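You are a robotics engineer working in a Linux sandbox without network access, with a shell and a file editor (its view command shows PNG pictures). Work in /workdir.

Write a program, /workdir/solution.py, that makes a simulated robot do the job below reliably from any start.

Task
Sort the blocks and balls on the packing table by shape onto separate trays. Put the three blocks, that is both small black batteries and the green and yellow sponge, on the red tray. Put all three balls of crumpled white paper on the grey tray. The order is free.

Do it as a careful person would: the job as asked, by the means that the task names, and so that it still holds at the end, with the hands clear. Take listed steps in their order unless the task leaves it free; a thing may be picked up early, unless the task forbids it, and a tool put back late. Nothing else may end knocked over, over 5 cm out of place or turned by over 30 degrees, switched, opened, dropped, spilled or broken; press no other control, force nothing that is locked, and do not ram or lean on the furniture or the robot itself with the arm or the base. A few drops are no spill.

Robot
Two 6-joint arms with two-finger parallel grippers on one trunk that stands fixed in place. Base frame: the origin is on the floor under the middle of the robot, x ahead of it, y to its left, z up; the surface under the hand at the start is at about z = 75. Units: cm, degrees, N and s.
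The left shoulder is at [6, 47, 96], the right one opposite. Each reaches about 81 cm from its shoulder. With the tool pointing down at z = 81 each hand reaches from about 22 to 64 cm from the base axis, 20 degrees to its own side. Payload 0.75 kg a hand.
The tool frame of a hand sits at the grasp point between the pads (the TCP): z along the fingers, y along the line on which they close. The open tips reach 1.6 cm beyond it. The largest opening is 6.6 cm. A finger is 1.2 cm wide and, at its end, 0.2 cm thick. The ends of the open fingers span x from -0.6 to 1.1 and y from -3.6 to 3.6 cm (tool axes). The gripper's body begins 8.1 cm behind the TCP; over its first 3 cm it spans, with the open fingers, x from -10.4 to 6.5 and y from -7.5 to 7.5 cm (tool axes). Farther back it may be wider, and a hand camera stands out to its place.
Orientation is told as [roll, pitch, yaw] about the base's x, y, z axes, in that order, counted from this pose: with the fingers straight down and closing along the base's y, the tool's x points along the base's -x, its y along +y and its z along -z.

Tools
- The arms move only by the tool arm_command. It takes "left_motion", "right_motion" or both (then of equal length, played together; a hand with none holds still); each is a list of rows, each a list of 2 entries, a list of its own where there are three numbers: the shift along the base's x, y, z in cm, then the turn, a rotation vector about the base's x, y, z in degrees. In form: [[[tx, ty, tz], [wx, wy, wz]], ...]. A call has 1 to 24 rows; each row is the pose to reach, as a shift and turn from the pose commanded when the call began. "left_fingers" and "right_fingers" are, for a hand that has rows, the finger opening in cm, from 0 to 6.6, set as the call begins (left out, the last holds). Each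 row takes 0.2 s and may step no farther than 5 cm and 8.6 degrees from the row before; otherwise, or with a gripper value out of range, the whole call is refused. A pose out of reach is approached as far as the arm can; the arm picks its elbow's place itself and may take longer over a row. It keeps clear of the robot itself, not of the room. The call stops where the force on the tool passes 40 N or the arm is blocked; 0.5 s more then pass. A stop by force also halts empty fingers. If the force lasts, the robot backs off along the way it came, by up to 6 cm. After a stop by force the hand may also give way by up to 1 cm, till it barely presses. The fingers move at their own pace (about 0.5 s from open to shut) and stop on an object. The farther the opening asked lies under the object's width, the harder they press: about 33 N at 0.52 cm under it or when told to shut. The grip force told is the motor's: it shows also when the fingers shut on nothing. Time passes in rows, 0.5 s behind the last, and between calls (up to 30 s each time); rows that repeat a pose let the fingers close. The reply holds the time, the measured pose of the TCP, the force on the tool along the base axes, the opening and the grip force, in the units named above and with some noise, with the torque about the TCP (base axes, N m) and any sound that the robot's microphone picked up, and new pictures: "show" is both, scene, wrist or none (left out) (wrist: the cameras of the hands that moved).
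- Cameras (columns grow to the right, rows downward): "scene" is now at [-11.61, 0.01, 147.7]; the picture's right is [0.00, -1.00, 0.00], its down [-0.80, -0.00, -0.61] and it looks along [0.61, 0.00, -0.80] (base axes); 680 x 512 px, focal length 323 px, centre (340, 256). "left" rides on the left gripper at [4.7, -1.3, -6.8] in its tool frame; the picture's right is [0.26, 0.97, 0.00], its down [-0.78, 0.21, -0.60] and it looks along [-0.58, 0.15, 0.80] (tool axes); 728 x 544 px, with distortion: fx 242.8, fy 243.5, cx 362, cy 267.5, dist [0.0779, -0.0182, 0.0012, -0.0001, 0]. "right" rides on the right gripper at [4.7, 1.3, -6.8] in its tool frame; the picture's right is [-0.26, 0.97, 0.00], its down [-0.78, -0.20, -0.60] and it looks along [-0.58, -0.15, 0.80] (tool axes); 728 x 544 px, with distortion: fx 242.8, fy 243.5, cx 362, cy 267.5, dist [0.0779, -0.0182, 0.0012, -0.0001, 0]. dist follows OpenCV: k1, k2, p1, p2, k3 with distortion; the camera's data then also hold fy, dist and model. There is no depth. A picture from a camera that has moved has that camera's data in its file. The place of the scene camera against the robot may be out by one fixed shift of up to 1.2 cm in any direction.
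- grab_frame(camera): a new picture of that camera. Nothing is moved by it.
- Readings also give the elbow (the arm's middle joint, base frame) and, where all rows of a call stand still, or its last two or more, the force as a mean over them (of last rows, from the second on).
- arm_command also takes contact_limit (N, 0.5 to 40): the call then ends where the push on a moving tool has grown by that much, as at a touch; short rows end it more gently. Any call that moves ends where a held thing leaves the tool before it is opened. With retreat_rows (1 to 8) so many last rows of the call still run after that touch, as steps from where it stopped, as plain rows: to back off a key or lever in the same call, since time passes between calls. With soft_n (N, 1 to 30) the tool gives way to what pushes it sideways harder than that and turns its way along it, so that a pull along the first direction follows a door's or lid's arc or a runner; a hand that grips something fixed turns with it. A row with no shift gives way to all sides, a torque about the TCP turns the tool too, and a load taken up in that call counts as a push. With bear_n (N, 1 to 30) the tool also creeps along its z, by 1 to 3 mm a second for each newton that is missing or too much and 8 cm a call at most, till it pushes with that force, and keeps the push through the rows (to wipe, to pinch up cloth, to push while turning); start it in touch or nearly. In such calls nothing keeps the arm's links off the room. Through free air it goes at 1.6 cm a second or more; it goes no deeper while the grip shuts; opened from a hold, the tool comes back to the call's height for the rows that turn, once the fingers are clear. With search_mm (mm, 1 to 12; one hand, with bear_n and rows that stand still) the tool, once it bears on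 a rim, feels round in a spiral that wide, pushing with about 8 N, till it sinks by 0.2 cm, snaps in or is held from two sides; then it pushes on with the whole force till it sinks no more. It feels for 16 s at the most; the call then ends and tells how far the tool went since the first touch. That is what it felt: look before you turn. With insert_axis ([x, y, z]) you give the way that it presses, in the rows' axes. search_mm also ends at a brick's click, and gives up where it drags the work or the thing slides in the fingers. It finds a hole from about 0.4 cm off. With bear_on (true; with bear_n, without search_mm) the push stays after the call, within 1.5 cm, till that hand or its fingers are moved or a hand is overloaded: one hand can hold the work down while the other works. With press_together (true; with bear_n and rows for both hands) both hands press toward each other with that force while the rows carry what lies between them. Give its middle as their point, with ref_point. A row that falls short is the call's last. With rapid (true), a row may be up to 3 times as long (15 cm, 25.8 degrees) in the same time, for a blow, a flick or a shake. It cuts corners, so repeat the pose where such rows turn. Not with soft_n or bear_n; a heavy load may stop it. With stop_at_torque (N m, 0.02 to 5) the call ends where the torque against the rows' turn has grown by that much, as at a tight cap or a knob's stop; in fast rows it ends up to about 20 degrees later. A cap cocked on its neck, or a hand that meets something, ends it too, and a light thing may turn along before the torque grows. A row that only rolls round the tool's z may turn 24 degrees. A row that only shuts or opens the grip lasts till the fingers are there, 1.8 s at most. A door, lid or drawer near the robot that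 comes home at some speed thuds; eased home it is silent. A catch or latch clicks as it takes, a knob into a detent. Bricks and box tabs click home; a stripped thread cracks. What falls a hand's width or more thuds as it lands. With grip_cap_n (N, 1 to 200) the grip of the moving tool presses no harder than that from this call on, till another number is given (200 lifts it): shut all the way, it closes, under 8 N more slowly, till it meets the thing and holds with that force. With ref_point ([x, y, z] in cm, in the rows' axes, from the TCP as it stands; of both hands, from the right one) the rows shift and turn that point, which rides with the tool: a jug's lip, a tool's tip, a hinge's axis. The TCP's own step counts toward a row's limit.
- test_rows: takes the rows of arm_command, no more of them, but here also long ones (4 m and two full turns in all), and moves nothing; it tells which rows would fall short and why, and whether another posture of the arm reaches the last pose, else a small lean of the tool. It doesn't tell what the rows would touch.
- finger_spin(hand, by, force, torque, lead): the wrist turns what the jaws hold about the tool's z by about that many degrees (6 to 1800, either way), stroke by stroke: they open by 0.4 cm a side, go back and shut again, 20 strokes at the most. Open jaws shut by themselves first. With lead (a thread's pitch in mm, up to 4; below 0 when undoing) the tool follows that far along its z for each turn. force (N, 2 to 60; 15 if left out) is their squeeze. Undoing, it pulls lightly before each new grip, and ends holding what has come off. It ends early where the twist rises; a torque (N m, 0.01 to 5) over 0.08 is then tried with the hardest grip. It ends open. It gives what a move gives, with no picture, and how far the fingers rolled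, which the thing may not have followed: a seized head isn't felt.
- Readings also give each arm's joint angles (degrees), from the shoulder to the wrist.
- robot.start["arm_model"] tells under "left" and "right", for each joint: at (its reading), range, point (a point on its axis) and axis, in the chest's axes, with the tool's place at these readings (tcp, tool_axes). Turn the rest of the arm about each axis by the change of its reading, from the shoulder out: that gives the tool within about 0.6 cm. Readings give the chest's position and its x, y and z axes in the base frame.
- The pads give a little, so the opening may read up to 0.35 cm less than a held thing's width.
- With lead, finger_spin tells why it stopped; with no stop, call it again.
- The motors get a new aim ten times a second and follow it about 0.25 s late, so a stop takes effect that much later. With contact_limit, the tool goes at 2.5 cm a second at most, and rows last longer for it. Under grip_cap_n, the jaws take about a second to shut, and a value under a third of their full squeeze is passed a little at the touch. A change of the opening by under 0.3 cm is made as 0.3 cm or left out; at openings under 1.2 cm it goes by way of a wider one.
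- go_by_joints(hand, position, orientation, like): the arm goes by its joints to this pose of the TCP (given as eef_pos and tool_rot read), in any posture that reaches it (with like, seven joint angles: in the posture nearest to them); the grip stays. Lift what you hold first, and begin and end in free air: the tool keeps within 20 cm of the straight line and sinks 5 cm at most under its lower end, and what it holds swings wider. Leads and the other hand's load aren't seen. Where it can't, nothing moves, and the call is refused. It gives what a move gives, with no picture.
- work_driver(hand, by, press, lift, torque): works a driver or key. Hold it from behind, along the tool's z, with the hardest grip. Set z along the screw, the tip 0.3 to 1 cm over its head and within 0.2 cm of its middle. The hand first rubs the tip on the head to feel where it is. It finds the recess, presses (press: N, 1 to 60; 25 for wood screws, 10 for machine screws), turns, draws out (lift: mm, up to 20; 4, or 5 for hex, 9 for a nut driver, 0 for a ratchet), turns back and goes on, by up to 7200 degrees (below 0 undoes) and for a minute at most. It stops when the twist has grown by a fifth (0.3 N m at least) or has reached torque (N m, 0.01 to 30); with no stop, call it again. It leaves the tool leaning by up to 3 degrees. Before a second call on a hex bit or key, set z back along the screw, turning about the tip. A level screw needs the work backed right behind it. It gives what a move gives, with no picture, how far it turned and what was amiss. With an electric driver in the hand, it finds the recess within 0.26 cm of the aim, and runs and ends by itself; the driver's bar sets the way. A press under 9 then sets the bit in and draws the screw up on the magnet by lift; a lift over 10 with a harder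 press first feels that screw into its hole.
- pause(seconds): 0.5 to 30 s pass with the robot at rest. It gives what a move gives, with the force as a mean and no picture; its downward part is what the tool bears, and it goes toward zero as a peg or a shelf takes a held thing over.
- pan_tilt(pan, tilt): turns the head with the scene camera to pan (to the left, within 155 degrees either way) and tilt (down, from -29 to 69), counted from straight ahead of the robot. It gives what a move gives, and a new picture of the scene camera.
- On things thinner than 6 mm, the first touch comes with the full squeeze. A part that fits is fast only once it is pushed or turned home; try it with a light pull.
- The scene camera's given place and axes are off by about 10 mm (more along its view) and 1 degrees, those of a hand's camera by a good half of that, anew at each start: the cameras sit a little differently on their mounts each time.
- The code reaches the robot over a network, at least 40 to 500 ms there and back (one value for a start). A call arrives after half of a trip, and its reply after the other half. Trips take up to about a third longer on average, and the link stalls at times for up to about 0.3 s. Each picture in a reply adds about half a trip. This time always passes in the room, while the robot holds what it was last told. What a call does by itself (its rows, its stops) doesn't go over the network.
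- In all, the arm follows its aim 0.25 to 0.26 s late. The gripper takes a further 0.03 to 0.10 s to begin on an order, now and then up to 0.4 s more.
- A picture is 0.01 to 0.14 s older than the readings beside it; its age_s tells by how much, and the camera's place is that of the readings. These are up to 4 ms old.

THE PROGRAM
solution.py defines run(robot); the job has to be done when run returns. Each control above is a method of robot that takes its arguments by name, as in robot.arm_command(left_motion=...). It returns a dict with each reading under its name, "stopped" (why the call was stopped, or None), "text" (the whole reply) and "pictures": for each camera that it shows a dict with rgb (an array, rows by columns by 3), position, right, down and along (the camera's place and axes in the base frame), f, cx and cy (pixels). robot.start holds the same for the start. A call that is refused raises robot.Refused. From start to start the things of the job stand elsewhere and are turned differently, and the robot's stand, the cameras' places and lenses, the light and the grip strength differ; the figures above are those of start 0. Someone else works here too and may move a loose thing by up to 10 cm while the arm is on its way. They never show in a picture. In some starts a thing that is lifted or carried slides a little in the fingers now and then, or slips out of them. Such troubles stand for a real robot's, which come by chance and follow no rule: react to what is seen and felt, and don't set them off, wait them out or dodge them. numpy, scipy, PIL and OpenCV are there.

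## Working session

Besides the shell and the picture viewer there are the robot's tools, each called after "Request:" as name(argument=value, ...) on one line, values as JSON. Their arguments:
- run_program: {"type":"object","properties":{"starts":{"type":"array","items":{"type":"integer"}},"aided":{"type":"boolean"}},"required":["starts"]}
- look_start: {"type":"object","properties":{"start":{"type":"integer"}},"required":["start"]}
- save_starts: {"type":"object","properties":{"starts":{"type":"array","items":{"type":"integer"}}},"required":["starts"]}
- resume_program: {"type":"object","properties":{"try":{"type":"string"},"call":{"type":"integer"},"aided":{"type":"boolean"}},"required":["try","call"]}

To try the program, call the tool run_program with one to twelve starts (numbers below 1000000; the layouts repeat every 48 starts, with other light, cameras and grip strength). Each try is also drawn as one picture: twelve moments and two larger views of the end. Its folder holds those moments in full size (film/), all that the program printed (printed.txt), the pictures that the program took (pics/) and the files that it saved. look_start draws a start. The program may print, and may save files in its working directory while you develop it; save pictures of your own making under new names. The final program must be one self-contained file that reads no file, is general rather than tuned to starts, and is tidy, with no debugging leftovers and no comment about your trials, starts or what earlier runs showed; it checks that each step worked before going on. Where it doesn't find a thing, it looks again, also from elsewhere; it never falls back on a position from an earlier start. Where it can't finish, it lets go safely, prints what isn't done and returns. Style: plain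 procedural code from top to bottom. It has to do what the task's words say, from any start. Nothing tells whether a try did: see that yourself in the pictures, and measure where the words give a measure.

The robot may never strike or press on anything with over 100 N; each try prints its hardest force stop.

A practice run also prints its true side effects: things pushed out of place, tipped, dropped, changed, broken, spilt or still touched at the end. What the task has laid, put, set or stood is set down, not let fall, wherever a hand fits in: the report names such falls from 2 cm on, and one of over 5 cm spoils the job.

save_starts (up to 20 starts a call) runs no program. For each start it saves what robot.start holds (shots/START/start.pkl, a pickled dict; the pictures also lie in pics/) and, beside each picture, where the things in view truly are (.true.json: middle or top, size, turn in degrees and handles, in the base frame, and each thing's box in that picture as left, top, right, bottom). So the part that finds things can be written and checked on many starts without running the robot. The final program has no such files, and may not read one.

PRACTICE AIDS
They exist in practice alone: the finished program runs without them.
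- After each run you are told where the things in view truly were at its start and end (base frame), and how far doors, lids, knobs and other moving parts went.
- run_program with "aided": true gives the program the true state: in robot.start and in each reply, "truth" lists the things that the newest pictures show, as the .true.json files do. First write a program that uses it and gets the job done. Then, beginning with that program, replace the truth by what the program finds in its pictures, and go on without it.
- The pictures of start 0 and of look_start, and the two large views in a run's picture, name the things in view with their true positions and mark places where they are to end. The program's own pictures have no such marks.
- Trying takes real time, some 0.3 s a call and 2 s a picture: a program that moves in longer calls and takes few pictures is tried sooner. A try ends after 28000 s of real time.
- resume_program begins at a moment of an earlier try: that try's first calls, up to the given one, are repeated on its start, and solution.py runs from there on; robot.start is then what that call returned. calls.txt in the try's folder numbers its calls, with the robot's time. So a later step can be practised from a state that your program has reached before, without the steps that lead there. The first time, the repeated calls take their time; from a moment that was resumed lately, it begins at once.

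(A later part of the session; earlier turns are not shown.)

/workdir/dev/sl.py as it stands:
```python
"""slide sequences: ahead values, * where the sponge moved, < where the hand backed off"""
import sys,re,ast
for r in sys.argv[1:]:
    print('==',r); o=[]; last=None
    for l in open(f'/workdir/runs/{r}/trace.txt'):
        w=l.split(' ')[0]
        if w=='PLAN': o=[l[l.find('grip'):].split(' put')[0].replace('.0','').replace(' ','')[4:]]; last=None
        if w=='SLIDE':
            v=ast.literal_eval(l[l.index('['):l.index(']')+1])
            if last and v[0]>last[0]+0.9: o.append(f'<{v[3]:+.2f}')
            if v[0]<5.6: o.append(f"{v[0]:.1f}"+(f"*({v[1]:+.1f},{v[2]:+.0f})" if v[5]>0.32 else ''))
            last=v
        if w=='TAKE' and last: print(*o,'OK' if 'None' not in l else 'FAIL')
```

```bash
cd /workdir; R="043_start265 043_start242 043_start223 043_start15"; python3 dev/sl.py $R | cut -c1-330; grep -h -A1 "grip_cap" runs/043_*/trace.txt | grep -o " w [0-9.]*" | tr -d '\n'
```

```text
== 043_start265
[124,24,0] 5.2 4.6 3.9 3.4 3.0 2.6 OK
[91,28,0] 5.3 4.6 4.0 3.4 3.0*(+0.2,+1) 2.5 OK
[-55,-4,0] 5.5 5.0 4.4 4.2*(-0.2,+2) 2.7 FAIL
[90,24,0] 5.1 4.5 3.9 3.6 3.2 2.7 2.5 OK
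[-45,4,0] 5.1 4.3 3.9 3.9*(-0.0,-5) <+0.04 5.0 4.2 3.8 3.3 2.9 3.2*(+0.4,+5) OK
== 043_start242
[99,8,0] 5.3 4.5 3.9 3.4 3.4*(+0.1,+0) 3.0*(-0.0,-1) OK
[108,26,0] 5.3 4.7 4.4*(+0.1,-1) <+0.04 5.3 4.7 4.3*(+0.2,+2) <-0.03 5.2 4.5 3.9 3.6*(+0.2,+1) 3.0 2.6 OK
[135,6,0] 5.5 4.9 4.1 3.5 3.0*(-0.1,-1) 2.5 OK
[-56,22,0] 4.8 4.1 3.8 3.5 3.2 OK
[-9,-4,0] 5.4 4.8 4.4 3.8 3.3 2.6 2.5 2.4 OK
== 043_start223
[90,24,0] 5.4 4.7 4.5*(-0.2,-2) <+0.04 5.4 4.7 4.4*(+0.1,-1) 5.0 4.5 4.4*(+0.2,+2) <+0.11 5.6 4.9 4.2 3.9*(+0.1,+2) 3.8*(-0.0,+3) 3.6*(-0.1,+5) <-0.10 5.3 4.9 4.8*(-0.3,-2) <-0.03 5.5 4.8 4.5*(+0.0,-4) <+0.04 5.5 4.8 4.1 3.5 3.4*(+0.1,+1) 3.0 2.5 OK
[-3,2,0] 5.2 4.5 4.0 3.7*(+0.1,+1) 3.1 2.8*(+0.0,+2) 2.4 OK
[-39,8,0] 5.5 4.7 4.2 3.5 3.4*(-0.1,+0) 3.0*(+0.1,+3) OK
[134,4,0] 5.5 5.0 4.2 3.7 3.4*(-0.1,-3) 3.5*(+0.1,-5) 3.2*(+0.1,-1) OK
[-81,20,0] 5.0 4.3 3.7 3.2 2.7 2.5 OK
[-50,8,0] 5.3 4.5 3.8 3.6*(-0.1,-3) 3.2 OK
[127,6,0] 5.1 4.4 3.7 3.3 2.6 2.5 OK
[-49,2,0] 5.3 5.0 4.4 4.0 3.7*(-0.1,+5) 3.1 2.4 OK
== 043_start15
[108,18,0] 5.6 5.0 4.3 3.9 3.7*(+0.1,+2) 3.3*(-0.1,-1) 2.7 OK
[124,24,0] 5.0 4.6 4.2 3.6 3.5*(-0.0,-2) 3.0 OK
[181,4,0] 5.5 4.7 4.2 3.8 3.1 2.5 2.3 OK
[-75,2,0] 5.3 4.7 4.4*(-0.1,+2) <+0.01 5.3 4.9*(+0.1,-4) <+0.08 5.3*(-0.1,+1) <+0.01 5.3 5.1*(+0.2,-3) <+0.08 5.3 4.7 4.3 3.8 3.3 2.9 2.4 2.4 OK
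[-41,2,0] 4.9 4.2 3.5 3.0 2.9*(-0.0,+1) OK
[120,0,0] 5.4 4.8 4.5*(+0.1,-1) <+0.29 5.4 4.6 4.4*(+0.2,+1) <+0.22 5.2*(+0.1,+0) <+0.29 5.6 4.9 4.6*(+0.3,-1) <+0.35 5.4 5.2*(-0.0,+2) <+0.28 5.5 5.2 5.0*(-0.1,+3) <+0.21 5.3 4.8 4.0 3.9*(+0.0,+3) FAIL
[-59,0,0] 5.2 4.7 4.3*(+0.0,-0) <+0.29 5.1 4.7*(-0.0,+1) <+0.22 5.4 5.0 4.5 4.2*(-0.1,+5) <+0.15 5.2 4.8 4.6*(+0.0,+3) 5.2 FAIL
[-35,6,0] 5.5 4.9 4.2 3.8 3.3 2.8 2.5 OK
 w 3.89 w 3.5 w 4.27 w 3.93 w 3.83 w 3.42 w 4.13 w 3.72 w 3.94 w 3.71 w 4.22 w 3.98 w 4.75 w 4.62 w 4.12 w 3.6 w 3.99 w 3.56 w 4.16 w 4.03 w 4.52 w 4.26 w 3.8 w 3.4 w 4.59 w 4.59 w 4.75 w 4.46 w 4.21 w 3.89 w 4.39 w 4.25 w 4.39 w 4.28 w 4.21 w 4.03 w 4.61 w 4.46 w 4.0 w 3.5 w 3.95 w 3.48 w 3.88 w 3.55 w 3.4 w 3.17
```

```bash
cd /workdir && ls && ls parts dev runs | head -150 && cat dev/build.sh && wc parts/*
```

```text
__pycache__
dev
old1
old2
old3
old4
old5
old6
old7
parts
pics
runs
shots
solution.py
start0
dev:
all4.sh
base.py
build.sh
c1.py
c2.py
c3.py
c4.py
c5.py
cam.py
e1.py
e2.py
e3.py
e4.py
e5.py
e6.py
e7.py
e8.py
e9.py
ed.py
ev.py
g.png
g1.py
grid.py
h.png
lib.py
m0.png
m1.png
m1.py
m2.py
m3.py
m4.py
map.py
mont.py
mv.py
nom.pkl
p1.py
p2.py
p3.py
pe.py
pics.py
pp.sh
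rows.pkl
s1.py
s2.py
s3.py
s4.py
s5.py
s6.py
s7.py
s8.py
s9.py
sl.py
slide_line.txt
sol.py
sv.py
t1.py
t2.py
t3.py
t4.py
t5.py
tab.py
tr.sh
v1.py
v10.py
v11.py
v12.py
v2.py
v3.py
v4.py
v5.py
v6.py
v7.py
v8.py
v9.py
wrap.py
x1.py
x2.py
x3.py
x4.py
x5.py
x6.py
x7.py
y0.py
y1.py
y2.py
y3.py

parts:
0_head.py
a_camera.py
b_see.py
c_plan.py
d_move.py

runs:
004_start0
005_start1
005_start10
005_start2
005_start7
006_start3
007_start2
008_start2
008_start4
008_start5
008_start6
009_start2
010_start2
011_start2
012_start5
013_start5
014_start2
014_start4
014_start5
014_start6
015_start4
016_start12
016_start2
016_start4
016_start5
017_start10
017_start12
017_start2
017_start3
017_start4
017_start5
018_start10
018_start30
018_start39
018_start4
019_start14
019_start17
019_start27
019_start30
019_start4
019_start9
020_start12
020_start2
020_start30
020_start9
021_start12
021_start30
021_start9
022_start30
023_start12
023_start2
023_start30
023_start9
024_start2
cd /workdir; cat parts/0_head.py parts/a_camera.py parts/b_see.py parts/c_plan.py parts/d_move.py > dev/sol.py
if [ "$1" = final ]; then cp dev/sol.py solution.py; else sed '/ahead, aside, below = np.array/r dev/slide_line.txt' dev/sol.py > solution.py; cat dev/wrap.py >> solution.py; fi; python3 -m py_compile solution.py
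   56   383  2456 parts/0_head.py
   94   577  4702 parts/a_camera.py
  354  2469 18258 parts/b_see.py
  272  1907 14406 parts/c_plan.py
  467  2936 22893 parts/d_move.py
 1243  8272 62715 total
```

```bash
cd /workdir && cat parts/0_head.py parts/a_camera.py parts/b_see.py
```

```text
"""Sort the blocks onto the red tray and the paper balls onto the grey tray.

Each round looks at the table with the scene camera, plans one transfer, homes in on
the thing with the hand's camera, and sets it down by feel. Units: cm, degrees, N.
"""
import contextlib
import itertools

import cv2
import numpy as np
from scipy import ndimage
from scipy.optimize import least_squares, minimize
from scipy.spatial.transform import Rotation

# The work. "round" is the radius of a thing's corners, "force" the grip to hold it with.
TABLE = 75.0
TRAYS = {"red": {"size": (34.0, 22.0), "top": 80.0, "round": 0.0},
         "grey": {"size": (24.0, 20.0), "top": 78.0, "round": 0.0}}
TRAY_FLOOR = 0.35
PER_TRAY = 3
KINDS = {"sponge": {"count": 1, "size": (9.0, 6.0), "top": 78.2, "round": 0.5, "tray": "red", "force": 8},
         "sponge on edge": {"count": 1, "size": (9.0, 3.2), "top": 81.3, "round": 0.5, "tray": "red", "force": 8},
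         "battery": {"count": 2, "size": (7.0, 4.0), "top": 78.0, "round": 0.0, "tray": "red", "force": 20},
         "long ball": {"count": 1, "size": (9.0, 5.0), "top": 79.0, "round": 2.3, "tray": "grey", "force": 10},
         "ball": {"count": 2, "size": (5.5, 5.2), "top": 79.5, "round": 2.5, "tray": "grey", "force": 10}}

# The robot. Points of the hand are in tool axes, those of a finger from its inner face.
HANDS = {"left": 1, "right": -1}
SHOULDER = np.array([6.0, 47.0, 96.0])
ARM_LENGTH, REACH, EASY_REACH, WRIST = 60.6, 59.0, 56.3, 20.0
DECK_EDGE, DECK_TOP = 18.0, 83.5
OPEN = 6.6
UP = np.array([0.0, 0.0, 1.0])
DOWN = np.diag([-1.0, 1.0, -1.0])
FINGER_EDGES = (((1.3, 1.29, -0.9), (0.8, 0.19, 1.6), 14),
                ((0.8, 0.0, 1.6), (-0.19, 0.0, 1.6), 5),
                ((-0.19, 0.0, 1.6), (-1.28, 0.3, -1.4), 14))
FINGER = np.vstack([np.linspace(*ends, 4) for ends in (
    ((-0.4, 0.2, 1.6), (-1.0, 1.0, -0.5)), ((-1.2, 1.2, -1.2), (-2.4, 2.0, -4.5)),
    ((0.9, 0.2, 1.6), (1.3, 1.1, -0.5)), ((1.6, 1.4, -1.3), (2.9, 2.1, -4.0)))])
BODY = np.array([(x, y, -6.8) for x in (-2.5, 2.5) for y in (-7.5, 7.5)]
                + [(x, y, z) for x, z in ((5.0, -6.7), (6.5, -7.7), (-10.4, -8.1), (-7.0, -8.1))
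                   for y in (-2.0, 2.0)] + [(4.0, 0.0, -9.5)])

# The moves.
GRIP_HEIGHT = 77.5
CARRY_HEIGHT = 86.0
LOOK_BACK = 11.0
END_GRIP, SHALLOW_GRIP, RUN_UP, SKIM, SHOVE = 2.4, 3.3, 8.0, 1.4, 3.5
LEANS = np.arange(-10.0, 40.1, 2.0)
RELAY_COST = 3.0
TOO_COSTLY = 60.0
TRIES = 8
ROUNDS = 30


# ---------------------------------------------------------------- cameras

def camera_of(picture, mount=np.zeros(6)):
    """A picture with its lens and pose. mount corrects the pose: a shift in cm
    and a turn in degrees, both along the camera's own axes."""
    axes = np.array([picture["right"], picture["down"], picture["along"]], float)
    fx, fy = picture["f"], picture.get("fy", picture["f"])
    return {"rgb": picture["rgb"],
            "lens": np.array([[fx, 0, picture["cx"]], [0, fy, picture["cy"]], [0, 0, 1.0]]),
            "dist": np.array(picture.get("dist", np.zeros(5)), float),
            "at": np.array(picture["position"], float) + mount[:3] @ axes,
            "axes": Rotation.from_rotvec(mount[3:], degrees=True).as_matrix() @ axes}


def project(cam, points):
    """Pixels of points (..., 3); far outside the picture for those out of view."""
    local = (np.asarray(points, float) - cam["at"]) @ cam["axes"].T
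    depth = np.maximum(local[..., 2], 1e-3)
    x, y = local[..., 0] / depth, local[..., 1] / depth
    r2 = x * x + y * y
    k1, k2, p1, p2 = cam["dist"][:4]
    gain = 1 + k1 * r2 + k2 * r2 * r2
    bent = np.stack([x * gain + 2 * p1 * x * y + p2 * (r2 + 2 * x * x),
                     y * gain + 2 * p2 * x * y + p1 * (r2 + 2 * y * y)], -1)
    pixels = bent * np.diag(cam["lens"])[:2] + cam["lens"][:2, 2]
    return np.where((r2 < 3.4)[..., None], pixels, -1000.0)


def sample(image, pixels):
    return ndimage.map_coordinates(image, [pixels[..., 1], pixels[..., 0]], order=1, mode="nearest")


def find_edges(image, pixels, normals, reach):
    """The steepest rise of the image along each normal."""
    steps = np.arange(-reach - 1, reach + 1.01, 0.25)
    profile = sample(image, pixels[:, None] + normals[:, None] * steps[:, None])
    rise = profile[:, 8:] - profile[:, :-8]
    return pixels + normals * steps[4:-4][rise.argmax(1)][:, None]


def finger_outline(cam, tcp, axes, opening=OPEN):
    """Pixels and outward normals along the outline of the fingers' ends."""
    pixels, normals = [], []
    for side in (1, -1):
        for start, end, count in FINGER_EDGES:
            line = np.linspace(start, end, count + 2)[1:-1] + [0, opening / 2, 0]
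            seen = project(cam, tcp + (line * [1, side, 1]) @ axes.T)
            along = np.gradient(seen, axis=-2)
            along /= np.linalg.norm(along, axis=-1, keepdims=True) + 1e-9
            pixels.append(seen)
            normals.append(along[..., ::-1] * [-side, side])
    return np.concatenate(pixels, -2), np.concatenate(normals, -2)


def fit_mount(pictures, tcp, axes):
    """How a hand's camera really sits on the hand, given the hand's pose in the first of some pictures.
    In their mean only the dark fingers stay sharp."""
    brightness = np.log(cv2.GaussianBlur(np.mean([picture["rgb"] for picture in pictures], (0, 3)), (0, 0), 1.0) + 30)

    def outline(mount):
        return finger_outline(camera_of(pictures[0], mount), tcp, axes)

    def contrast(pixels, normals, reach):
        step = sample(brightness, pixels + reach * normals) - sample(brightness, pixels - reach * normals)
        return np.clip(step, -1, 0.5).sum(-1)

    def refined(mount):
        for reach in (7, 5, 3):
            pixels, normals = outline(mount)
            edges = find_edges(brightness, pixels, normals, reach)
            mount = least_squares(lambda m: np.r_[((outline(m)[0] - edges) * normals).sum(1), m],
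                                  mount, loss="cauchy", f_scale=0.8).x
        return mount

    cam, mounts = camera_of(pictures[0]), []
    for depth in np.arange(-3, 3.1, 0.5):
        shifts = at_height(grid(-2, 2, -2, 2, 0.12).reshape(-1, 2), depth)
        scores = contrast(*finger_outline({**cam, "at": cam["at"] + shifts[:, None] @ cam["axes"]}, tcp, axes), 4)
        mounts.append((scores.max(), np.r_[shifts[scores.argmax()], 0, 0, 0]))
    mounts = [refined(mount) for _, mount in sorted(mounts, key=lambda pair: -pair[0])[:4]]
    return max(mounts, key=lambda mount: contrast(*outline(mount), 2))


def finger_mask(cam, tcp, axes, opening):
    """The pixels that the fingers, and the hand behind them, may cover."""
    height, width = cam["rgb"].shape[:2]
    mask = np.zeros((height, width), np.uint8)
    outlines = sorted(np.split(finger_outline(cam, tcp, axes, opening)[0], 2), key=lambda line: line[:, 0].mean())
    for outline, side in zip(outlines, (0, width)):
        foot = outline[-1] + 4 * (outline[-1] - outline[-8])
        polygon = np.vstack([outline, foot, (side, height + 200), (side, outline[0, 1] - 25)])
        cv2.fillPoly(mask, [polygon.round().astype(np.int32)], 1)
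    return morph(mask, cv2.MORPH_DILATE, disc(3))


# ---------------------------------------------------------------- seeing

def heading(yaw):
    """Unit vectors along and across a yaw (or an array of them)."""
    cos, sin = np.cos(np.radians(yaw)), np.sin(np.radians(yaw))
    return np.stack([cos, sin], -1), np.stack([-sin, cos], -1)


def make_box(at, yaw, size, top):
    """Trays, things and obstacles are all boxes that stand on the table."""
    return {"at": np.array(at, float), "yaw": yaw, "size": size, "top": top, "round": 0.0}


def box_distance(points, box):
    """Signed distance of points (..., 2) from a box's outline."""
    offset = points - box["at"]
    along, across = (np.abs(offset[..., 0] * axis[..., 0] + offset[..., 1] * axis[..., 1]) - size / 2 + box["round"]
                     for axis, size in zip(heading(box["yaw"]), box["size"]))
    outside = np.hypot(np.maximum(along, 0), np.maximum(across, 0))
    return outside + np.minimum(np.maximum(along, across), 0) - box["round"]


def box_corners(middle, yaw, size, heights):
    along, across = heading(yaw)
    return np.array([[*(middle + i * size[0] / 2 * along + j * size[1] / 2 * across), z]
                     for i in (-1, 1) for j in (-1, 1) for z in heights])


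def grid(x0, x1, y0, y1, cell):
    return np.stack(np.meshgrid(np.arange(x0, x1, cell), np.arange(y0, y1, cell), indexing="ij"), -1)


def at_height(xy, z):
    return np.concatenate([xy, np.full(np.shape(xy)[:-1] + (1,), z)], -1)


def disc(radius):
    return cv2.getStructuringElement(cv2.MORPH_ELLIPSE, (2 * int(round(radius)) + 1,) * 2)


def morph(mask, operation, kernel):
    return cv2.morphologyEx(mask.astype(np.uint8), operation, kernel) > 0


def top_view(cam, image, cells, z):
    """The image as it falls on the cells at height z; zero where they are out of view."""
    pixels = project(cam, at_height(cells, z)).astype(np.float32)
    return cv2.remap(image.astype(np.float32), pixels, None, cv2.INTER_LINEAR)


def add_colours(cam, blur, clear=None):
    """Adds to a camera its clear pixels and three log-colour planes, counted from the wood of
    the table so that light and colour cast drop out: warm (red against blue), green and light."""
    rgb = cv2.GaussianBlur(cam["rgb"].astype(np.float32), (0, 0), blur) + 0.7
    red, green, blue = np.log(rgb).transpose(2, 0, 1)
    colours = np.dstack([red - blue, green - (red + blue) / 2, np.log(rgb.mean(2))])
    cam["clear"] = np.ones(red.shape, bool) if clear is None else clear
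    table = grid(22, 62, -55, 45, 0.5)
    seen = top_view(cam, colours, table, TABLE)[top_view(cam, cam["clear"], table, TABLE) > 0.99]
    wood = seen[(seen[:, 0] > 0.25) & (np.abs(seen[:, 1] - 0.1) < 0.14)]
    cam["colours"] = colours - (np.median(wood, 0) if len(wood) > 30 else [0.56, 0.11, 4.4])
    return cam


def cell_size(cells):
    return cells[1, 0, 0] - cells[0, 0, 0]


def on_level(cam, points, level):
    """Where the camera's rays through the points meet a level."""
    return cam["at"][:2] + (points[:, :2] - cam["at"][:2]) * (cam["at"][2] - level) / (cam["at"][2] - points[:, 2:])


def cover(cam, cells, level, points):
    """How far each cell of a top view lies within the outline of a convex body, from 0 to 1."""
    corners = (on_level(cam, points, level) - cells[0, 0])[:, ::-1] / cell_size(cells)
    hull = cv2.convexHull(np.clip(corners * 16, -1e6, 1e6).astype(np.int32))
    return cv2.fillConvexPoly(np.zeros(cells.shape[:2], np.uint8), hull, 255, cv2.LINE_AA, 4) / np.float32(255)


def body_of(thing):
    """Points of a tray's or thing's body, or of its upper layer if it has one, and of its upper face."""
    at, yaw, top = thing["at"], thing["yaw"], thing["top"]
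    if thing["round"] < 2:
        return [box_corners(at, yaw, thing["size"], z) for z in ([top - thing.get("layer", top - TABLE), top], [top])]
    turn, rise = np.meshgrid(np.radians(np.arange(0, 360, 20)), np.radians([-25, 0, 25, 50, 75]))
    ring = np.c_[(np.cos(turn) * np.cos(rise)).ravel(), (np.sin(turn) * np.cos(rise)).ravel()]
    points = np.c_[at + (ring * thing["size"] / 2) @ np.array(heading(yaw)),
                   TABLE + (top - TABLE) * (1 + np.sin(rise).ravel()) / 2]
    return points, points


def fit_body(cam, cells, level, thing, own, ground, stiffness, walls, afloat=False):
    """Shifts and turns a tray or thing, and if afloat also lifts it, until it covers the cells of its own colour and
    none of the ground. Cells that are neither may hide it. walls tells how much these two count on its walls,
    which may mirror the ground. Returns it with the areas that speak for and against it."""
    cell, lever = cell_size(cells), np.radians(thing["size"][0] / 2)
    masks = [cv2.GaussianBlur(mask.astype(np.float32), (0, 0), 0.3 / cell) * cell ** 2 for mask in (own, ground)]

    def changed(change):
        return {**thing, "at": thing["at"] + change[:2], "yaw": thing["yaw"] + change[2] / lever,
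                "top": thing["top"] + change[3:].sum()}

    def areas(change):
        body, face = (cover(cam, cells, level, points) for points in body_of(changed(change)))
        return [share * np.vdot(mask, body) + (1 - share) * np.vdot(mask, face) for mask, share in zip(masks, walls)]

    def misfit(change):
        covered, clash = areas(change)
        return clash - covered + stiffness * np.linalg.norm(change)

    change = np.zeros(3 + afloat)
    for reach in (2.0, -0.6):
        simplex = change + reach * np.eye(len(change) + 1, len(change), -1)
        change = minimize(misfit, change, method="Nelder-Mead",
                          options={"initial_simplex": simplex, "xatol": 0.02, "fatol": 0.02}).x
    covered, clash = areas(change)
    return {**changed(change), "covered": covered, "clash": clash + masks[0].sum() - covered}


def tray_colour(colours, name):
    warm, green, light = np.moveaxis(colours, -1, 0)
    if name == "red":
        return (green < -0.23) & (warm > -0.1) & (light > -2.5)
    return (warm < -0.42) & (warm > -0.8) & (np.abs(green + 0.08) < 0.08) & (light > -0.9)


def wood_colour(colours):
    warm, green, light = np.moveaxis(colours, -1, 0)
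    return (warm > -0.22) & (np.abs(green) < 0.12) & (light > -1.2)


def paleness(colours):
    """How much cooler than the wood a colour is. The table's own light warms whatever lies in shadow."""
    return -colours[..., 0] - 0.17 * np.clip(colours[..., 2], -1.2, 0.4)


def scourer_colour(colours):
    """Green against red tells the sponge's top from the wood, in gloss and shadow too. The darker
    a pixel, the greener it has to be, as grain tints black things."""
    warm, green, light = np.moveaxis(colours, -1, 0)
    return (green - warm / 2 > 0.26) & (green > -0.025 + 0.15 * np.maximum(-1 - light, 0))


def fit_sponge(cam, sponge, near):
    """Follows the sponge from where it was last seen, mainly by its part near a place. Its apparent size tells
    its height against the hand."""
    (x, y), level = sponge["at"], sponge["top"]
    cells = grid(x - 9, x + 9, y - 9, y + 9, 0.06)
    colours = top_view(cam, cam["colours"], cells, level)
    weight = (top_view(cam, cam["clear"], cells, level) > 0.99) * np.where(colours[..., 2] > -2.8, 1, 0.4)
    weight /= 1 + (np.linalg.norm(cells - near, axis=-1) / 6) ** 4
    own = scourer_colour(colours)
    return fit_body(cam, cells, level, {**sponge, "layer": 0.8}, own * weight, ~own * weight, 0.02, (1, 1), afloat=True)


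def fit_tray(cam, tray, near, radius):
    """Fits a tray to what a camera shows of it, mainly within a radius of a place."""
    (x, y), level = tray["at"], tray["top"]
    cells = grid(x - 28, x + 26, y - 22, y + 22, 0.2)
    colours = top_view(cam, cam["colours"], cells, level)
    clear = top_view(cam, cam["clear"], cells, level) > 0.99
    weight = clear / (1 + (np.linalg.norm(cells - near, axis=-1) / radius) ** 4)
    own, ground = tray_colour(colours, tray["name"]) & clear, wood_colour(colours)
    depth = -box_distance(cells, tray)
    if tray["name"] == "red":
        ground |= tray_colour(colours, "grey") & (depth < 3) & (colours[..., 2] < 0.4)
    else:
        if (own & (depth > 3)).any():
            own &= colours[..., 2] < np.median(colours[own & (depth > 3), 2]) + 0.25
        own = morph(own, cv2.MORPH_OPEN, disc(2))
        ground |= (np.abs(colours[..., 1] + 0.03) > 0.2) & (colours[..., 2] > -1.2) & (depth < 3)
    return fit_body(cam, cells, level, tray, own * weight, ground * weight, 0.3, (0.7, 0.7))


def find_trays(cam):
    """Both trays, or None. Each is the patch of its colour and size that stands out best from what
    lies around it; the grey one is sought just left of the red one, as the scale and the mailer are grey too."""
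    cell, trays = 0.5, {}
    cells = grid(15, 105, -65, 65, cell)
    for name, tray in TRAYS.items():
        mask = tray_colour(top_view(cam, cam["colours"], cells, tray["top"]), name).astype(float)
        size = np.array(tray["size"]) / cell
        inside, around = (ndimage.uniform_filter(mask, window.astype(int)) for window in (size, size + 8))
        score = inside * size.prod() * 2.5 - around * (size + 8).prod() * 1.5
        if trays:
            offset = cells - trays["red"]["at"]
            score[(np.linalg.norm(offset, axis=-1) > 40) | (offset[..., 1] < 0)] = -np.inf
        best = np.unravel_index(score.argmax(), score.shape)
        if inside[best] < 0.5:
            return None
        trays[name] = fit_tray(cam, {"name": name, "at": cells[best], "yaw": 0.0, **tray},
                               cells[best] - [tray["size"][0] / 2, 0], 18.0)
    return trays


def separate(mask, cell):
    """The blobs of a mask, with those that touch at a waist taken apart."""
    labels, count = ndimage.label(mask)
    for label in range(1, count + 1):
        blob = labels == label
        if blob.sum() * cell ** 2 < 6:
            continue
        depth = ndimage.distance_transform_edt(blob) * cell
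        for waist in (0.8, 1.1, 1.4, 1.7, 2.0, 2.3):
            cores, number = ndimage.label(depth > waist)
            deep = [i for i in range(1, number + 1) if depth[cores == i].max() > max(waist + 0.3, 1.5)]
            if len(deep) > 1:
                nearest = np.argmin([ndimage.distance_transform_edt(cores != i) for i in deep], 0)
                yield from (blob & (nearest == i) for i in range(len(deep)))
                break
        else:
            yield blob


def measure(points):
    """Middle, yaw, length and width of a set of points, taken across its narrowest way."""
    hull = cv2.convexHull(points.astype(np.float32))[:, 0].astype(float)
    yaws = np.arange(-90, 90, 0.5)
    yaw = yaws[np.ptp(hull @ heading(yaws)[1].T, axis=0).argmin()]
    axes = np.array(heading(yaw))
    local = hull @ axes.T
    return (local.max(0) + local.min(0)) / 2 @ axes, yaw, *np.ptp(local, axis=0)


def identify(cam, cells, level, blob, colours, ground, kinds, known):
    """Which of the kinds a blob of the top view shows, and where it lies; None if it has no thing's size.
    Shape and colour decide, and so does what is known to lie there or elsewhere, as far as that was sure."""
    cell = cell_size(cells)
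    middle, yaw, length, width = measure(cells[blob])
    area = blob.sum() * cell ** 2
    least, longest = (20, 20) if "sponge" in kinds else (10, 14)
    if not (least < area < 100 and length < longest and 2 < width < 11):
        return None
    crop = tuple(slice(max(int(i.min() - 4 / cell), 0), int(i.max() + 4 / cell)) for i in np.nonzero(blob))
    cells, blob, colours, ground = cells[crop], blob[crop], colours[crop], ground[crop]
    core = morph(blob, cv2.MORPH_ERODE, disc(0.4 / cell))
    around = morph(blob, cv2.MORPH_DILATE, disc(3 / cell)) & ~morph(blob, cv2.MORPH_DILATE, disc(1 / cell)) & ground
    _, green, light = np.median(colours[core], 0)
    hints = {"battery": -200 * (green + 0.085) - 6 * (light - (np.median(colours[around, 2]) if around.any() else 0)),
             "sponge": 20 * max(scourer_colour(colours[blob]).mean() - 0.35, 0)}
    # Gloss on the wood beside a plain thing is pale too, but less so.
    own = blob if "sponge" in kinds else blob * np.clip(5 * paleness(colours) - 1.1, 0, 1)
    fits, scores = [], np.zeros(len(kinds))
    for i, kind in enumerate(kinds):
        olds = [old for old in known if old["kind"] == kind]
        here = same_place({"at": middle}, olds, 3.5) or {"yaw": yaw, "sure": 0.0}
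        rivals = sorted((old["sure"] for old in olds if old is not here), reverse=True)[KINDS[kind]["count"] - 1:]
        guesses = [{"kind": kind, "at": middle, "yaw": guess, **KINDS[kind]} for guess in {yaw, here["yaw"]}]
        fits.append(min((fit_body(cam, cells, level, guess, own, ground, 0.1, (1, 0)) for guess in guesses),
                        key=lambda fit: fit["clash"]))
        scores[i] = hints.get(kind, 0) - 16.5 * fits[i]["clash"] / area + here["sure"] - max(rivals, default=0)
    ranked = np.sort(np.r_[scores, scores.max() - 4])
    best = fits[scores.argmax()]
    body = cover(cam, cells, level, body_of(best)[0])
    return {**best, "sure": ranked[-1] - ranked[-2], "shown": (body * (blob | ground)).sum() / max(body.sum(), 1)}


def off_table(cells, wood):
    """The cells before the table's front edge, where the floor shows. A hidden edge is taken to run on sideways."""
    labels, _ = ndimage.label(morph(wood, cv2.MORPH_OPEN, disc(0.5 / cell_size(cells))))
    wood = (np.bincount(labels.ravel())[labels] * cell_size(cells) ** 2 > 15) & (labels > 0)
    if not wood.any():
        return wood
    points = np.argwhere(wood)
    points = np.vstack([points, points[0] + [(100, -1000), (100, 1000)]])
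    table = cv2.fillConvexPoly(np.zeros(wood.shape, np.uint8), cv2.convexHull(points[:, ::-1].astype(np.int32)), 1)
    return ~np.maximum.accumulate(table > 0) & (cells[..., 0] < DECK_EDGE + 10)


def table_front(cam):
    """The x from which on the scene camera sees the table."""
    cells = grid(DECK_EDGE, DECK_EDGE + 15, -40, 40, 0.25)
    wood = wood_colour(top_view(cam, cam["colours"], cells, TABLE))
    return cells[np.argmax(wood.mean(1) > 0.4), 0, 0]


def same_place(thing, others, within=4.0):
    """The nearest of the others, if it lies at the thing's place."""
    near = [(np.linalg.norm(other["at"] - thing["at"]), i) for i, other in enumerate(others)]
    return others[min(near)[1]] if near and min(near)[0] < within else None


def find_things(cam, cells, trays, known=()):
    """The things that a camera shows within the cells."""
    cell, level = cell_size(cells), 78.0
    colours = top_view(cam, cam["colours"], cells, level)
    warm, green, light = np.moveaxis(colours, -1, 0)
    clear = top_view(cam, cam["clear"], cells, level) > 0.99
    for box in robot_boxes():
        if box["top"] < cam["at"][2] - 2:
            clear &= cover(cam, cells, level, body_of(box)[0]) == 0
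    spongy = clear & (green > 0.13) & (light > -1.6)
    clear &= spongy | ~off_table(cells, clear & wood_colour(colours))
    pale = paleness(colours) > 0.26
    plain = clear & pale & ~spongy
    # The grey tray, and whatever else is plain and wider than any thing, is furniture.
    # Things on it or beside it stand out by their brightness.
    grey = trays["grey"]
    furniture = ndimage.distance_transform_edt(ndimage.binary_fill_holes(plain)) * cell > 4.3
    furniture = (ndimage.distance_transform_edt(~furniture) * cell < 5.3) & furniture.any()
    furniture |= cover(cam, cells, level, body_of({**grey, "size": np.add(grey["size"], 2)})[0]) > 0
    shade = np.clip(128 + 40 * np.where(clear, light, 0), 0, 255).astype(np.uint8)
    base = np.maximum(cv2.medianBlur(shade, 2 * int(8 / cell) + 1), ndimage.grey_opening(shade, int(7 / cell)))
    contrast = (shade - base.astype(float)) / 40
    plain &= ~furniture | (contrast > 0.18) | (contrast < -1.2)
    things = []
    for mask, kinds, prior in ((spongy, ["sponge", "sponge on edge"], ()),
                               (plain, ["battery", "long ball", "ball"], known)):
        solid = ndimage.binary_fill_holes(morph(mask, cv2.MORPH_CLOSE, disc(0.25 / cell)))
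        for blob in separate(morph(solid, cv2.MORPH_OPEN, disc(0.7 / cell)), cell):
            place = cells[blob].mean(0)
            distinct = tray_under(place, trays) and (mask is spongy or np.percentile(np.abs(contrast[blob]), 80) > 0.38)
            shadow = np.median(warm[blob]) > 0.35
            if in_work_area(place, trays) and not shadow and (furniture[blob].mean() < 0.6 or distinct):
                ground = clear & ~solid & (bool(distinct) | ~(furniture & pale))
                things.append(identify(cam, cells, level, blob, colours, ground, kinds, prior))
    things = sorted(filter(None, things), key=lambda thing: -thing["sure"])
    return [thing for i, thing in enumerate(things) if not same_place(thing, things[:i], 2.5)]


def tray_under(xy, trays):
    """The name of the tray that a place lies in, or None."""
    return next((name for name, tray in trays.items() if box_distance(xy, tray) < -1.5), None)


def stock_front(trays):
    """Where the stock begins that stands to the right of the trays."""
    return trays["grey"]["at"][0] - 7.5


def in_work_area(xy, trays):
    """Whether a place is in a tray or on the free table before the trays and what stands beside them."""
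    grey = trays["grey"]
    front = grey["at"][0] - grey["size"][0] / 2 + 0.5 if xy[1] > grey["at"][1] - 12 else stock_front(trays)
    return (DECK_EDGE < xy[0] < front and abs(xy[1]) < 58) or tray_under(xy, trays) is not None


def find_overhangs(cam, tray):
    """Boxes round whatever reaches over the tray's rim from outside."""
    cell, z = 0.4, tray["top"] + 0.8
    x, y = tray["at"]
    cells = grid(x - 24, x + 24, y - 22, y + 22, cell)
    warm, _, light = np.moveaxis(top_view(cam, cam["colours"], cells, z), -1, 0)
    depth = -box_distance(cells, tray)
    labels, count = ndimage.label(morph((warm < -0.2) & (light > 0.55) & (depth > -4), cv2.MORPH_OPEN, disc(1)))
    boxes = []
    for blob in (labels == i for i in range(1, count + 1)):
        if depth[blob].max() > 0.8 and depth[blob].min() < -3 and blob.sum() * cell ** 2 > 40:
            middle, yaw, length, width = measure(cells[blob])
            boxes.append(make_box(middle, yaw, (length, width), z + 0.2))
    return boxes
```

```bash
cd /workdir && cat parts/c_plan.py
```

```text
# ---------------------------------------------------------------- planning
# The tool's turn is [yaw, lean, roll]. Leaning, the fingers point out along the yaw;
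# rolling, the left finger rises. All functions here also take arrays of poses.

def wrap(angle, period=360.0):
    return (angle + period / 2) % period - period / 2


def make_turn(yaw, lean, roll=0.0):
    return np.stack(np.broadcast_arrays(yaw, lean, roll), -1).astype(float)


def tool_axes(turn):
    """The tool's axes as the columns of a matrix."""
    along, across = (at_height(axis, 0.0) for axis in heading(turn[..., 0]))
    lean, roll = np.radians(turn[..., 1:2]), np.radians(turn[..., 2:3])
    across, up = np.cos(roll) * across + np.sin(roll) * UP, np.cos(roll) * UP - np.sin(roll) * across
    fingers = np.sin(lean) * along - np.cos(lean) * up
    return np.stack([np.cross(across, fingers), across, fingers], -1)


def backed_off(tcp, turn, distance):
    return tcp - distance * tool_axes(turn)[..., 2]


def bearing(hand, xy):
    """The yaw in which a place lies from a hand's shoulder."""
    offset = np.asarray(xy)[..., :2] - SHOULDER[:2] * [1, HANDS[hand]]
    return np.degrees(np.arctan2(offset[..., 1], offset[..., 0]))


def strain(hand, tcp, turn):
    """The cost of a pose to the arm, infinite near its joints' limits. A stretched arm costs, as the
    friction in its elbow then reads as a force large enough to stop it."""
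    fingers = tool_axes(turn)[..., 2]
    wrist = tcp - WRIST * fingers
    offset = wrist - SHOULDER * [1, HANDS[hand], 1]
    span = np.linalg.norm(offset, axis=-1)
    slope = (np.arcsin(offset[..., 2] / span) - np.arccos(np.minimum(span / ARM_LENGTH, 1)))[..., None]
    forearm = np.cos(slope) * at_height(heading(bearing(hand, wrist))[0], 0.0) + np.sin(slope) * UP
    bend = np.degrees(np.arccos(np.clip((forearm * fingers).sum(-1), -1, 1)))
    twist = wrap(turn[..., 0] - bearing(hand, wrist))
    fits = (span < REACH) & (span > 16) & (bend > 18) & (bend < 118) & (np.abs(twist) < 150)
    return np.where(fits, (np.maximum(span - EASY_REACH, 0) / 1.5) ** 2, np.inf)


def clearance(points, boxes):
    """The least distance of a set of points (..., n, 3) from the boxes."""
    least = 10.0
    for box in boxes:
        aside, above = box_distance(points[..., :2], box), points[..., 2] - box["top"]
        gap = np.hypot(np.maximum(aside, 0), np.maximum(above, 0)) + np.minimum(np.maximum(aside, above), 0)
        least = np.minimum(least, gap.min(-1))
    return least


def gap_between(first, second):
    """The gap between two boxes on the table, below zero where they overlap."""
    offset = second["at"] - first["at"]
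    direct = offset / (np.linalg.norm(offset, axis=-1, keepdims=True) + 1e-9)

    def extent(box, way):
        return box["round"] + sum(np.abs((way * axis).sum(-1)) * (size / 2 - box["round"])
                                  for axis, size in zip(heading(box["yaw"]), box["size"]))

    return np.max([np.abs((offset * way).sum(-1)) - extent(first, way) - extent(second, way)
                   for way in (direct, *heading(first["yaw"]), *heading(second["yaw"]))], 0)


def crowding(gap, wanted):
    """The cost of having less room than wanted."""
    return 4 * np.maximum(wanted - gap, 0) ** 2 + 12 * np.maximum(0.5 - gap, 0)


def finger_points(opening):
    return np.vstack([(FINGER + [0, opening / 2, 0]) * [1, side, 1] for side in (1, -1)])


def placed(points, tcp, turn):
    return tcp[..., None, :] + points @ np.swapaxes(tool_axes(turn), -1, -2)


def narrow_opening(kind):
    return min(OPEN, KINDS[kind]["size"][1] + 1.5)


def robot_boxes():
    """The robot's deck and the bases of its arms."""
    bases = [make_box(SHOULDER[:2] * [1, side], 0.0, (17, 17), 100.0) for side in HANDS.values()]
    return bases + [make_box([DECK_EDGE - 20, 0], 0.0, (40, 200), DECK_TOP)]


def fixed_boxes(trays):
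    """The trays' walls, and the stock that stands beside the trays."""
    boxes = []
    for tray in trays.values():
        (length, width), (along, across) = tray["size"], heading(tray["yaw"])
        for offset, size in ((along * (length / 2 - 0.2), (0.4, width)), (across * (width / 2 - 0.2), (length, 0.4))):
            boxes += [make_box(tray["at"] + side * offset, tray["yaw"], size, tray["top"]) for side in (1, -1)]
    right = trays["red"]["at"][1] - trays["red"]["size"][1] / 2
    return boxes + [make_box([stock_front(trays) + 20, right - 21], 0.0, (40, 40), 81.0)]


def short_of(xy, yaw, offset):
    return xy - offset * heading(yaw)[0]


def grip_point(xy, turn, offset):
    """Where the TCP goes to grip a thing, with the lower fingertip just clear of the table."""
    pads = at_height(short_of(xy, turn[..., 0], offset), GRIP_HEIGHT - 0.6)
    return backed_off(pads, turn, 0.6 + np.abs(turn[..., 2:]) / 32)


def grip_cost(hand, offset, kind, xy, turn, boxes):
    """The cost of getting the fingers round a thing and lifting it. With an offset, they slide in from its end."""
    tcp = grip_point(xy, turn, offset)
    path = [backed_off(tcp, turn, back) for back in (0, LOOK_BACK / 3, LOOK_BACK)]
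    if offset:
        path += [grip_point(xy, turn, np.sign(offset) * share * RUN_UP) for share in (0.65, 1)]
    fingers, body = (np.min([clearance(placed(points, place, turn), boxes) for place in path], 0)
                     for points in (finger_points(narrow_opening(kind)), BODY))
    path.append(at_height(tcp[..., :2], CARRY_HEIGHT))
    return crowding(fingers, 1.1) + crowding(body, 1.5) + np.max([strain(hand, place, turn) for place in path], 0)


def grip_options(hand, offset, thing, boxes):
    """For each lean, the best turn to grip a thing with and its cost. A roll lifts a finger
    clear of what stands beside the thing. A way that failed there before costs more, and so does
    sliding in where that may shove the thing toward the table's front edge."""
    kind = thing["kind"]
    yaws = thing["yaw"] + np.arange(0, 360, 15 if kind == "ball" else 180)
    rolls = (0,) if kind == "sponge" else (-20, -10, 0, 10, 20)
    turn = make_turn(*np.meshgrid(yaws, LEANS, rolls)).reshape(len(LEANS), -1, 3)
    yaw, lean, roll = np.moveaxis(turn, -1, 0)
    cost = (lean / 22) ** 2 + (roll / 11) ** 2 + 0.6 * (wrap(yaw - bearing(hand, thing["at"])) / 120) ** 2
    cost += 0.15 * np.sin(np.radians(yaw - thing["yaw"])) ** 2
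    cost += (offset < 0) * (1.5 + (np.maximum(lean, 0) / 8) ** 2)
    if offset:
        cost += crowding(thing["at"][0] + np.sign(offset) * SHOVE * np.cos(np.radians(yaw)) - thing["edge"], 4.0)
    for tried_hand, tried_turn, extra in thing["tried"]:
        cost += (tried_hand == hand) * extra * np.exp(-((wrap(turn - tried_turn) / [40, 20, 10]) ** 2).sum(-1))
    cost += grip_cost(hand, offset, kind, thing["at"], turn, boxes)
    return cost.min(1), turn[np.arange(len(LEANS)), cost.argmin(1)]


def put_options(hand, offset, kind, spots, yaws, boxes, room):
    """The ways to set a thing down on the spots, each with the lean that suits it best.
    Returns places, turns and costs."""
    xy, yaw = np.repeat(spots, len(yaws), 0), np.tile(np.array(yaws, float), len(spots))
    gap = np.min([gap_between({**KINDS[kind], "at": xy, "yaw": yaw}, box) for box in boxes], 0)
    xy, yaw, gap = xy[gap > 0.4], yaw[gap > 0.4], gap[gap > 0.4]
    leans = LEANS[LEANS >= 0]
    cost = strain(hand, at_height(short_of(xy, yaw, offset), CARRY_HEIGHT)[:, None], make_turn(yaw[:, None], leans))
    cost += (leans / 22) ** 2 + (leans / 34) ** 8
    turn, cost = make_turn(yaw, leans[cost.argmin(1)]), cost.min(1)
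    xy, turn, gap, cost = (a[np.isfinite(cost)] for a in (xy, turn, gap, cost))
    tcp = at_height(short_of(xy, turn[:, 0], offset), GRIP_HEIGHT + TRAY_FLOOR)
    cost += 0.6 * crowding(gap, room) + (wrap(turn[:, 0] - bearing(hand, xy)) / (22 if kind == "sponge" else 160)) ** 2
    cost += 0.6 * crowding(clearance(placed(finger_points(narrow_opening(kind)), tcp, turn), boxes), 1.2)
    cost += crowding(clearance(placed(BODY, tcp, turn), boxes), 1.3)
    return xy, turn, cost


def tray_options(hand, offset, thing, view):
    """The ways to set a thing down in its tray."""
    tray = view["trays"][thing["tray"]]
    length, width = tray["size"]
    local = grid(-length / 2 + 3, 6, -width / 2 + 3, width / 2 - 2.9, 0.7).reshape(-1, 2)
    boxes = view["fixed"] + view["done"] + [other for other in view["todo"] if tray_under(other["at"], view["trays"])]
    return put_options(hand, offset, thing["kind"], tray["at"] + local @ np.array(heading(tray["yaw"])),
                       tray["yaw"] - HANDS[hand] * np.arange(-15, 91, 15), boxes, 2.4)


def match_leans(kind, costs, put_lean):
    """A thing comes down tilted by the change of the lean. For each put, the cheapest grip."""
    tilt = np.abs(put_lean[:, None] - LEANS)
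    scale, most = (40, 40) if kind == "ball" else (11, 16)
    cost = np.where(tilt <= most, costs + (tilt / scale) ** 2, np.inf)
    return cost.min(1), cost.argmin(1)


def obstacles(view, thing, shift=0.0):
    """What stands round a thing, shifted as the thing's own place has been corrected, and the robot."""
    others = view["fixed"] + [other for other in view["todo"] + view["done"] if other is not thing]
    return [{**box, "at": box["at"] + shift} for box in others] + robot_boxes()


def transfers(thing, offsets, view):
    """The cheapest ways for a thing into its tray, about one for each spot. Where "via" is set,
    the thing has to be laid out first, by that hand and with that offset."""
    kind, boxes = thing["kind"], obstacles(view, thing)
    grips = {grasp: grip_options(*grasp, thing, boxes) for grasp in itertools.product(HANDS, offsets)}
    via = min(grips, key=lambda grasp: grips[grasp][0].min())
    best = {}
    for (hand, offset), (costs, turns) in grips.items():
        xy, turn, cost = tray_options(hand, offset, thing, view)
        direct, index = match_leans(kind, costs, turn[:, 1])
        relayed = match_leans(kind, (LEANS / 22) ** 2, turn[:, 1])[0] + grips[via][0].min()
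        relayed += RELAY_COST * (1 + 3 * thing["relayed"] + 3 * (offset < 0) + (kind == "sponge"))
        total = cost + np.minimum(direct, relayed)
        for i in np.argsort(total)[:np.sum(total < TOO_COSTLY)]:
            best.setdefault((hand, offset, *np.round(xy[i] / 1.4), round(turn[i, 0] / 30)),
                            {"thing": thing, "hand": hand, "offset": offset, "cost": total[i], "floor": TRAY_FLOOR,
                             "via": via if relayed[i] < direct[i] else None, "delay": total[i] - cost[i],
                             "grip": turns[index[i]], "put": (xy[i], turn[i])})
    return sorted(best.values(), key=lambda way: way["cost"])[:260]


def hindrance(first, second):
    """For each pair of ways, the cost of how near the first's thing and fingers come to the second's thing."""
    (xy, turn), (other_xy, other_turn) = (map(np.array, zip(*(way["put"] for way in ways))) for ways in (first, second))
    kind, other = first[0]["thing"]["kind"], second[0]["thing"]
    gap = gap_between({**KINDS[kind], "at": xy[:, None], "yaw": turn[:, :1]},
                      {**other, "at": other_xy, "yaw": other_turn[:, 0]})
    tcp = at_height(short_of(xy, turn[:, 0], np.array([[way["offset"]] for way in first])), GRIP_HEIGHT)
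    fingers = placed(finger_points(narrow_opening(kind)), tcp, turn)
    room = clearance(fingers[:, None], [{**other, "at": other_xy[:, None], "yaw": other_turn[:, :1]}])
    return 0.6 * crowding(gap, 2.2) + 0.6 * crowding(room, 1.2) + TOO_COSTLY * (gap < 0.4)


def share_tray(options):
    """One way for each thing, such that all of them fit the tray together at the least cost.
    A way's "delay" grows with the trouble that taking it first would make."""
    count = len(options)
    total = np.zeros([1] * count, np.float32)
    for i, ways in enumerate(options):
        costs = np.array([way["cost"] for way in ways], np.float32)
        total = total + np.expand_dims(costs, [k for k in range(count) if k != i])
    for i, j in itertools.combinations(range(count), 2):
        pair = np.minimum(hindrance(options[i], options[j]), hindrance(options[j], options[i]).T).astype(np.float32)
        total += np.expand_dims(pair, [k for k in range(count) if k not in (i, j)])
    chosen = [ways[i] for ways, i in zip(options, np.unravel_index(total.argmin(), total.shape))]
    for way, other in itertools.permutations(chosen, 2):
        way["delay"] += (hindrance([other], [way]) - hindrance([way], [other])).item()
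    return chosen


def relay(way, boxes):
    """A transfer that lays the thing on free table, lined up for the hand that takes it on."""
    thing, (giver, offset), taker = way["thing"], way["via"], way["hand"]
    spots = grid(28, 43, -24, 25, 1.5).reshape(-1, 2)
    xy, turn, cost = put_options(giver, offset, thing["kind"], spots, np.arange(-180, 180, 15), boxes, 3.5)
    costs, turns = grip_options(giver, offset, thing, boxes)
    direct, index = match_leans(thing["kind"], costs, turn[:, 1])
    askew = wrap(turn[:, 0] - bearing(taker, xy), 180)
    next_turn = make_turn(bearing(taker, xy) + askew, max(way["put"][1][1] - 4, 0.0))
    cost += direct + (askew / 30) ** 2
    cost += sum(grip_cost(taker, way["offset"], thing["kind"], xy + [shift, 0], next_turn, boxes) for shift in (-1, 1))
    if not (cost < TOO_COSTLY).any():
        return None
    i = cost.argmin()
    return {"thing": thing, "hand": giver, "offset": offset, "cost": cost[i], "floor": 0.0, "via": way["via"],
            "grip": turns[index[i]], "put": (xy[i], turn[i])}


def plan(view):
    """The next transfer, or None. Things that gave trouble come last. The sponge is taken
    by an end while that can be done, all else by its middle."""
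    chosen = []
    for name in view["trays"]:
        options = []
        for thing in [thing for thing in view["todo"] if thing["tray"] == name][:PER_TRAY]:
            by_end = thing["kind"] == "sponge" and len(thing["tried"]) < TRIES - 2
            options.append(by_end and transfers(thing, (END_GRIP, -END_GRIP), view) or transfers(thing, (0,), view))
        if any(options):
            chosen += share_tray([ways for ways in options if ways])
    for way in sorted(chosen, key=lambda way: (len(way["thing"]["tried"]), way["delay"])):
        way = relay(way, obstacles(view, way["thing"])) if way["via"] else way
        if way:
            return way
    return None
```

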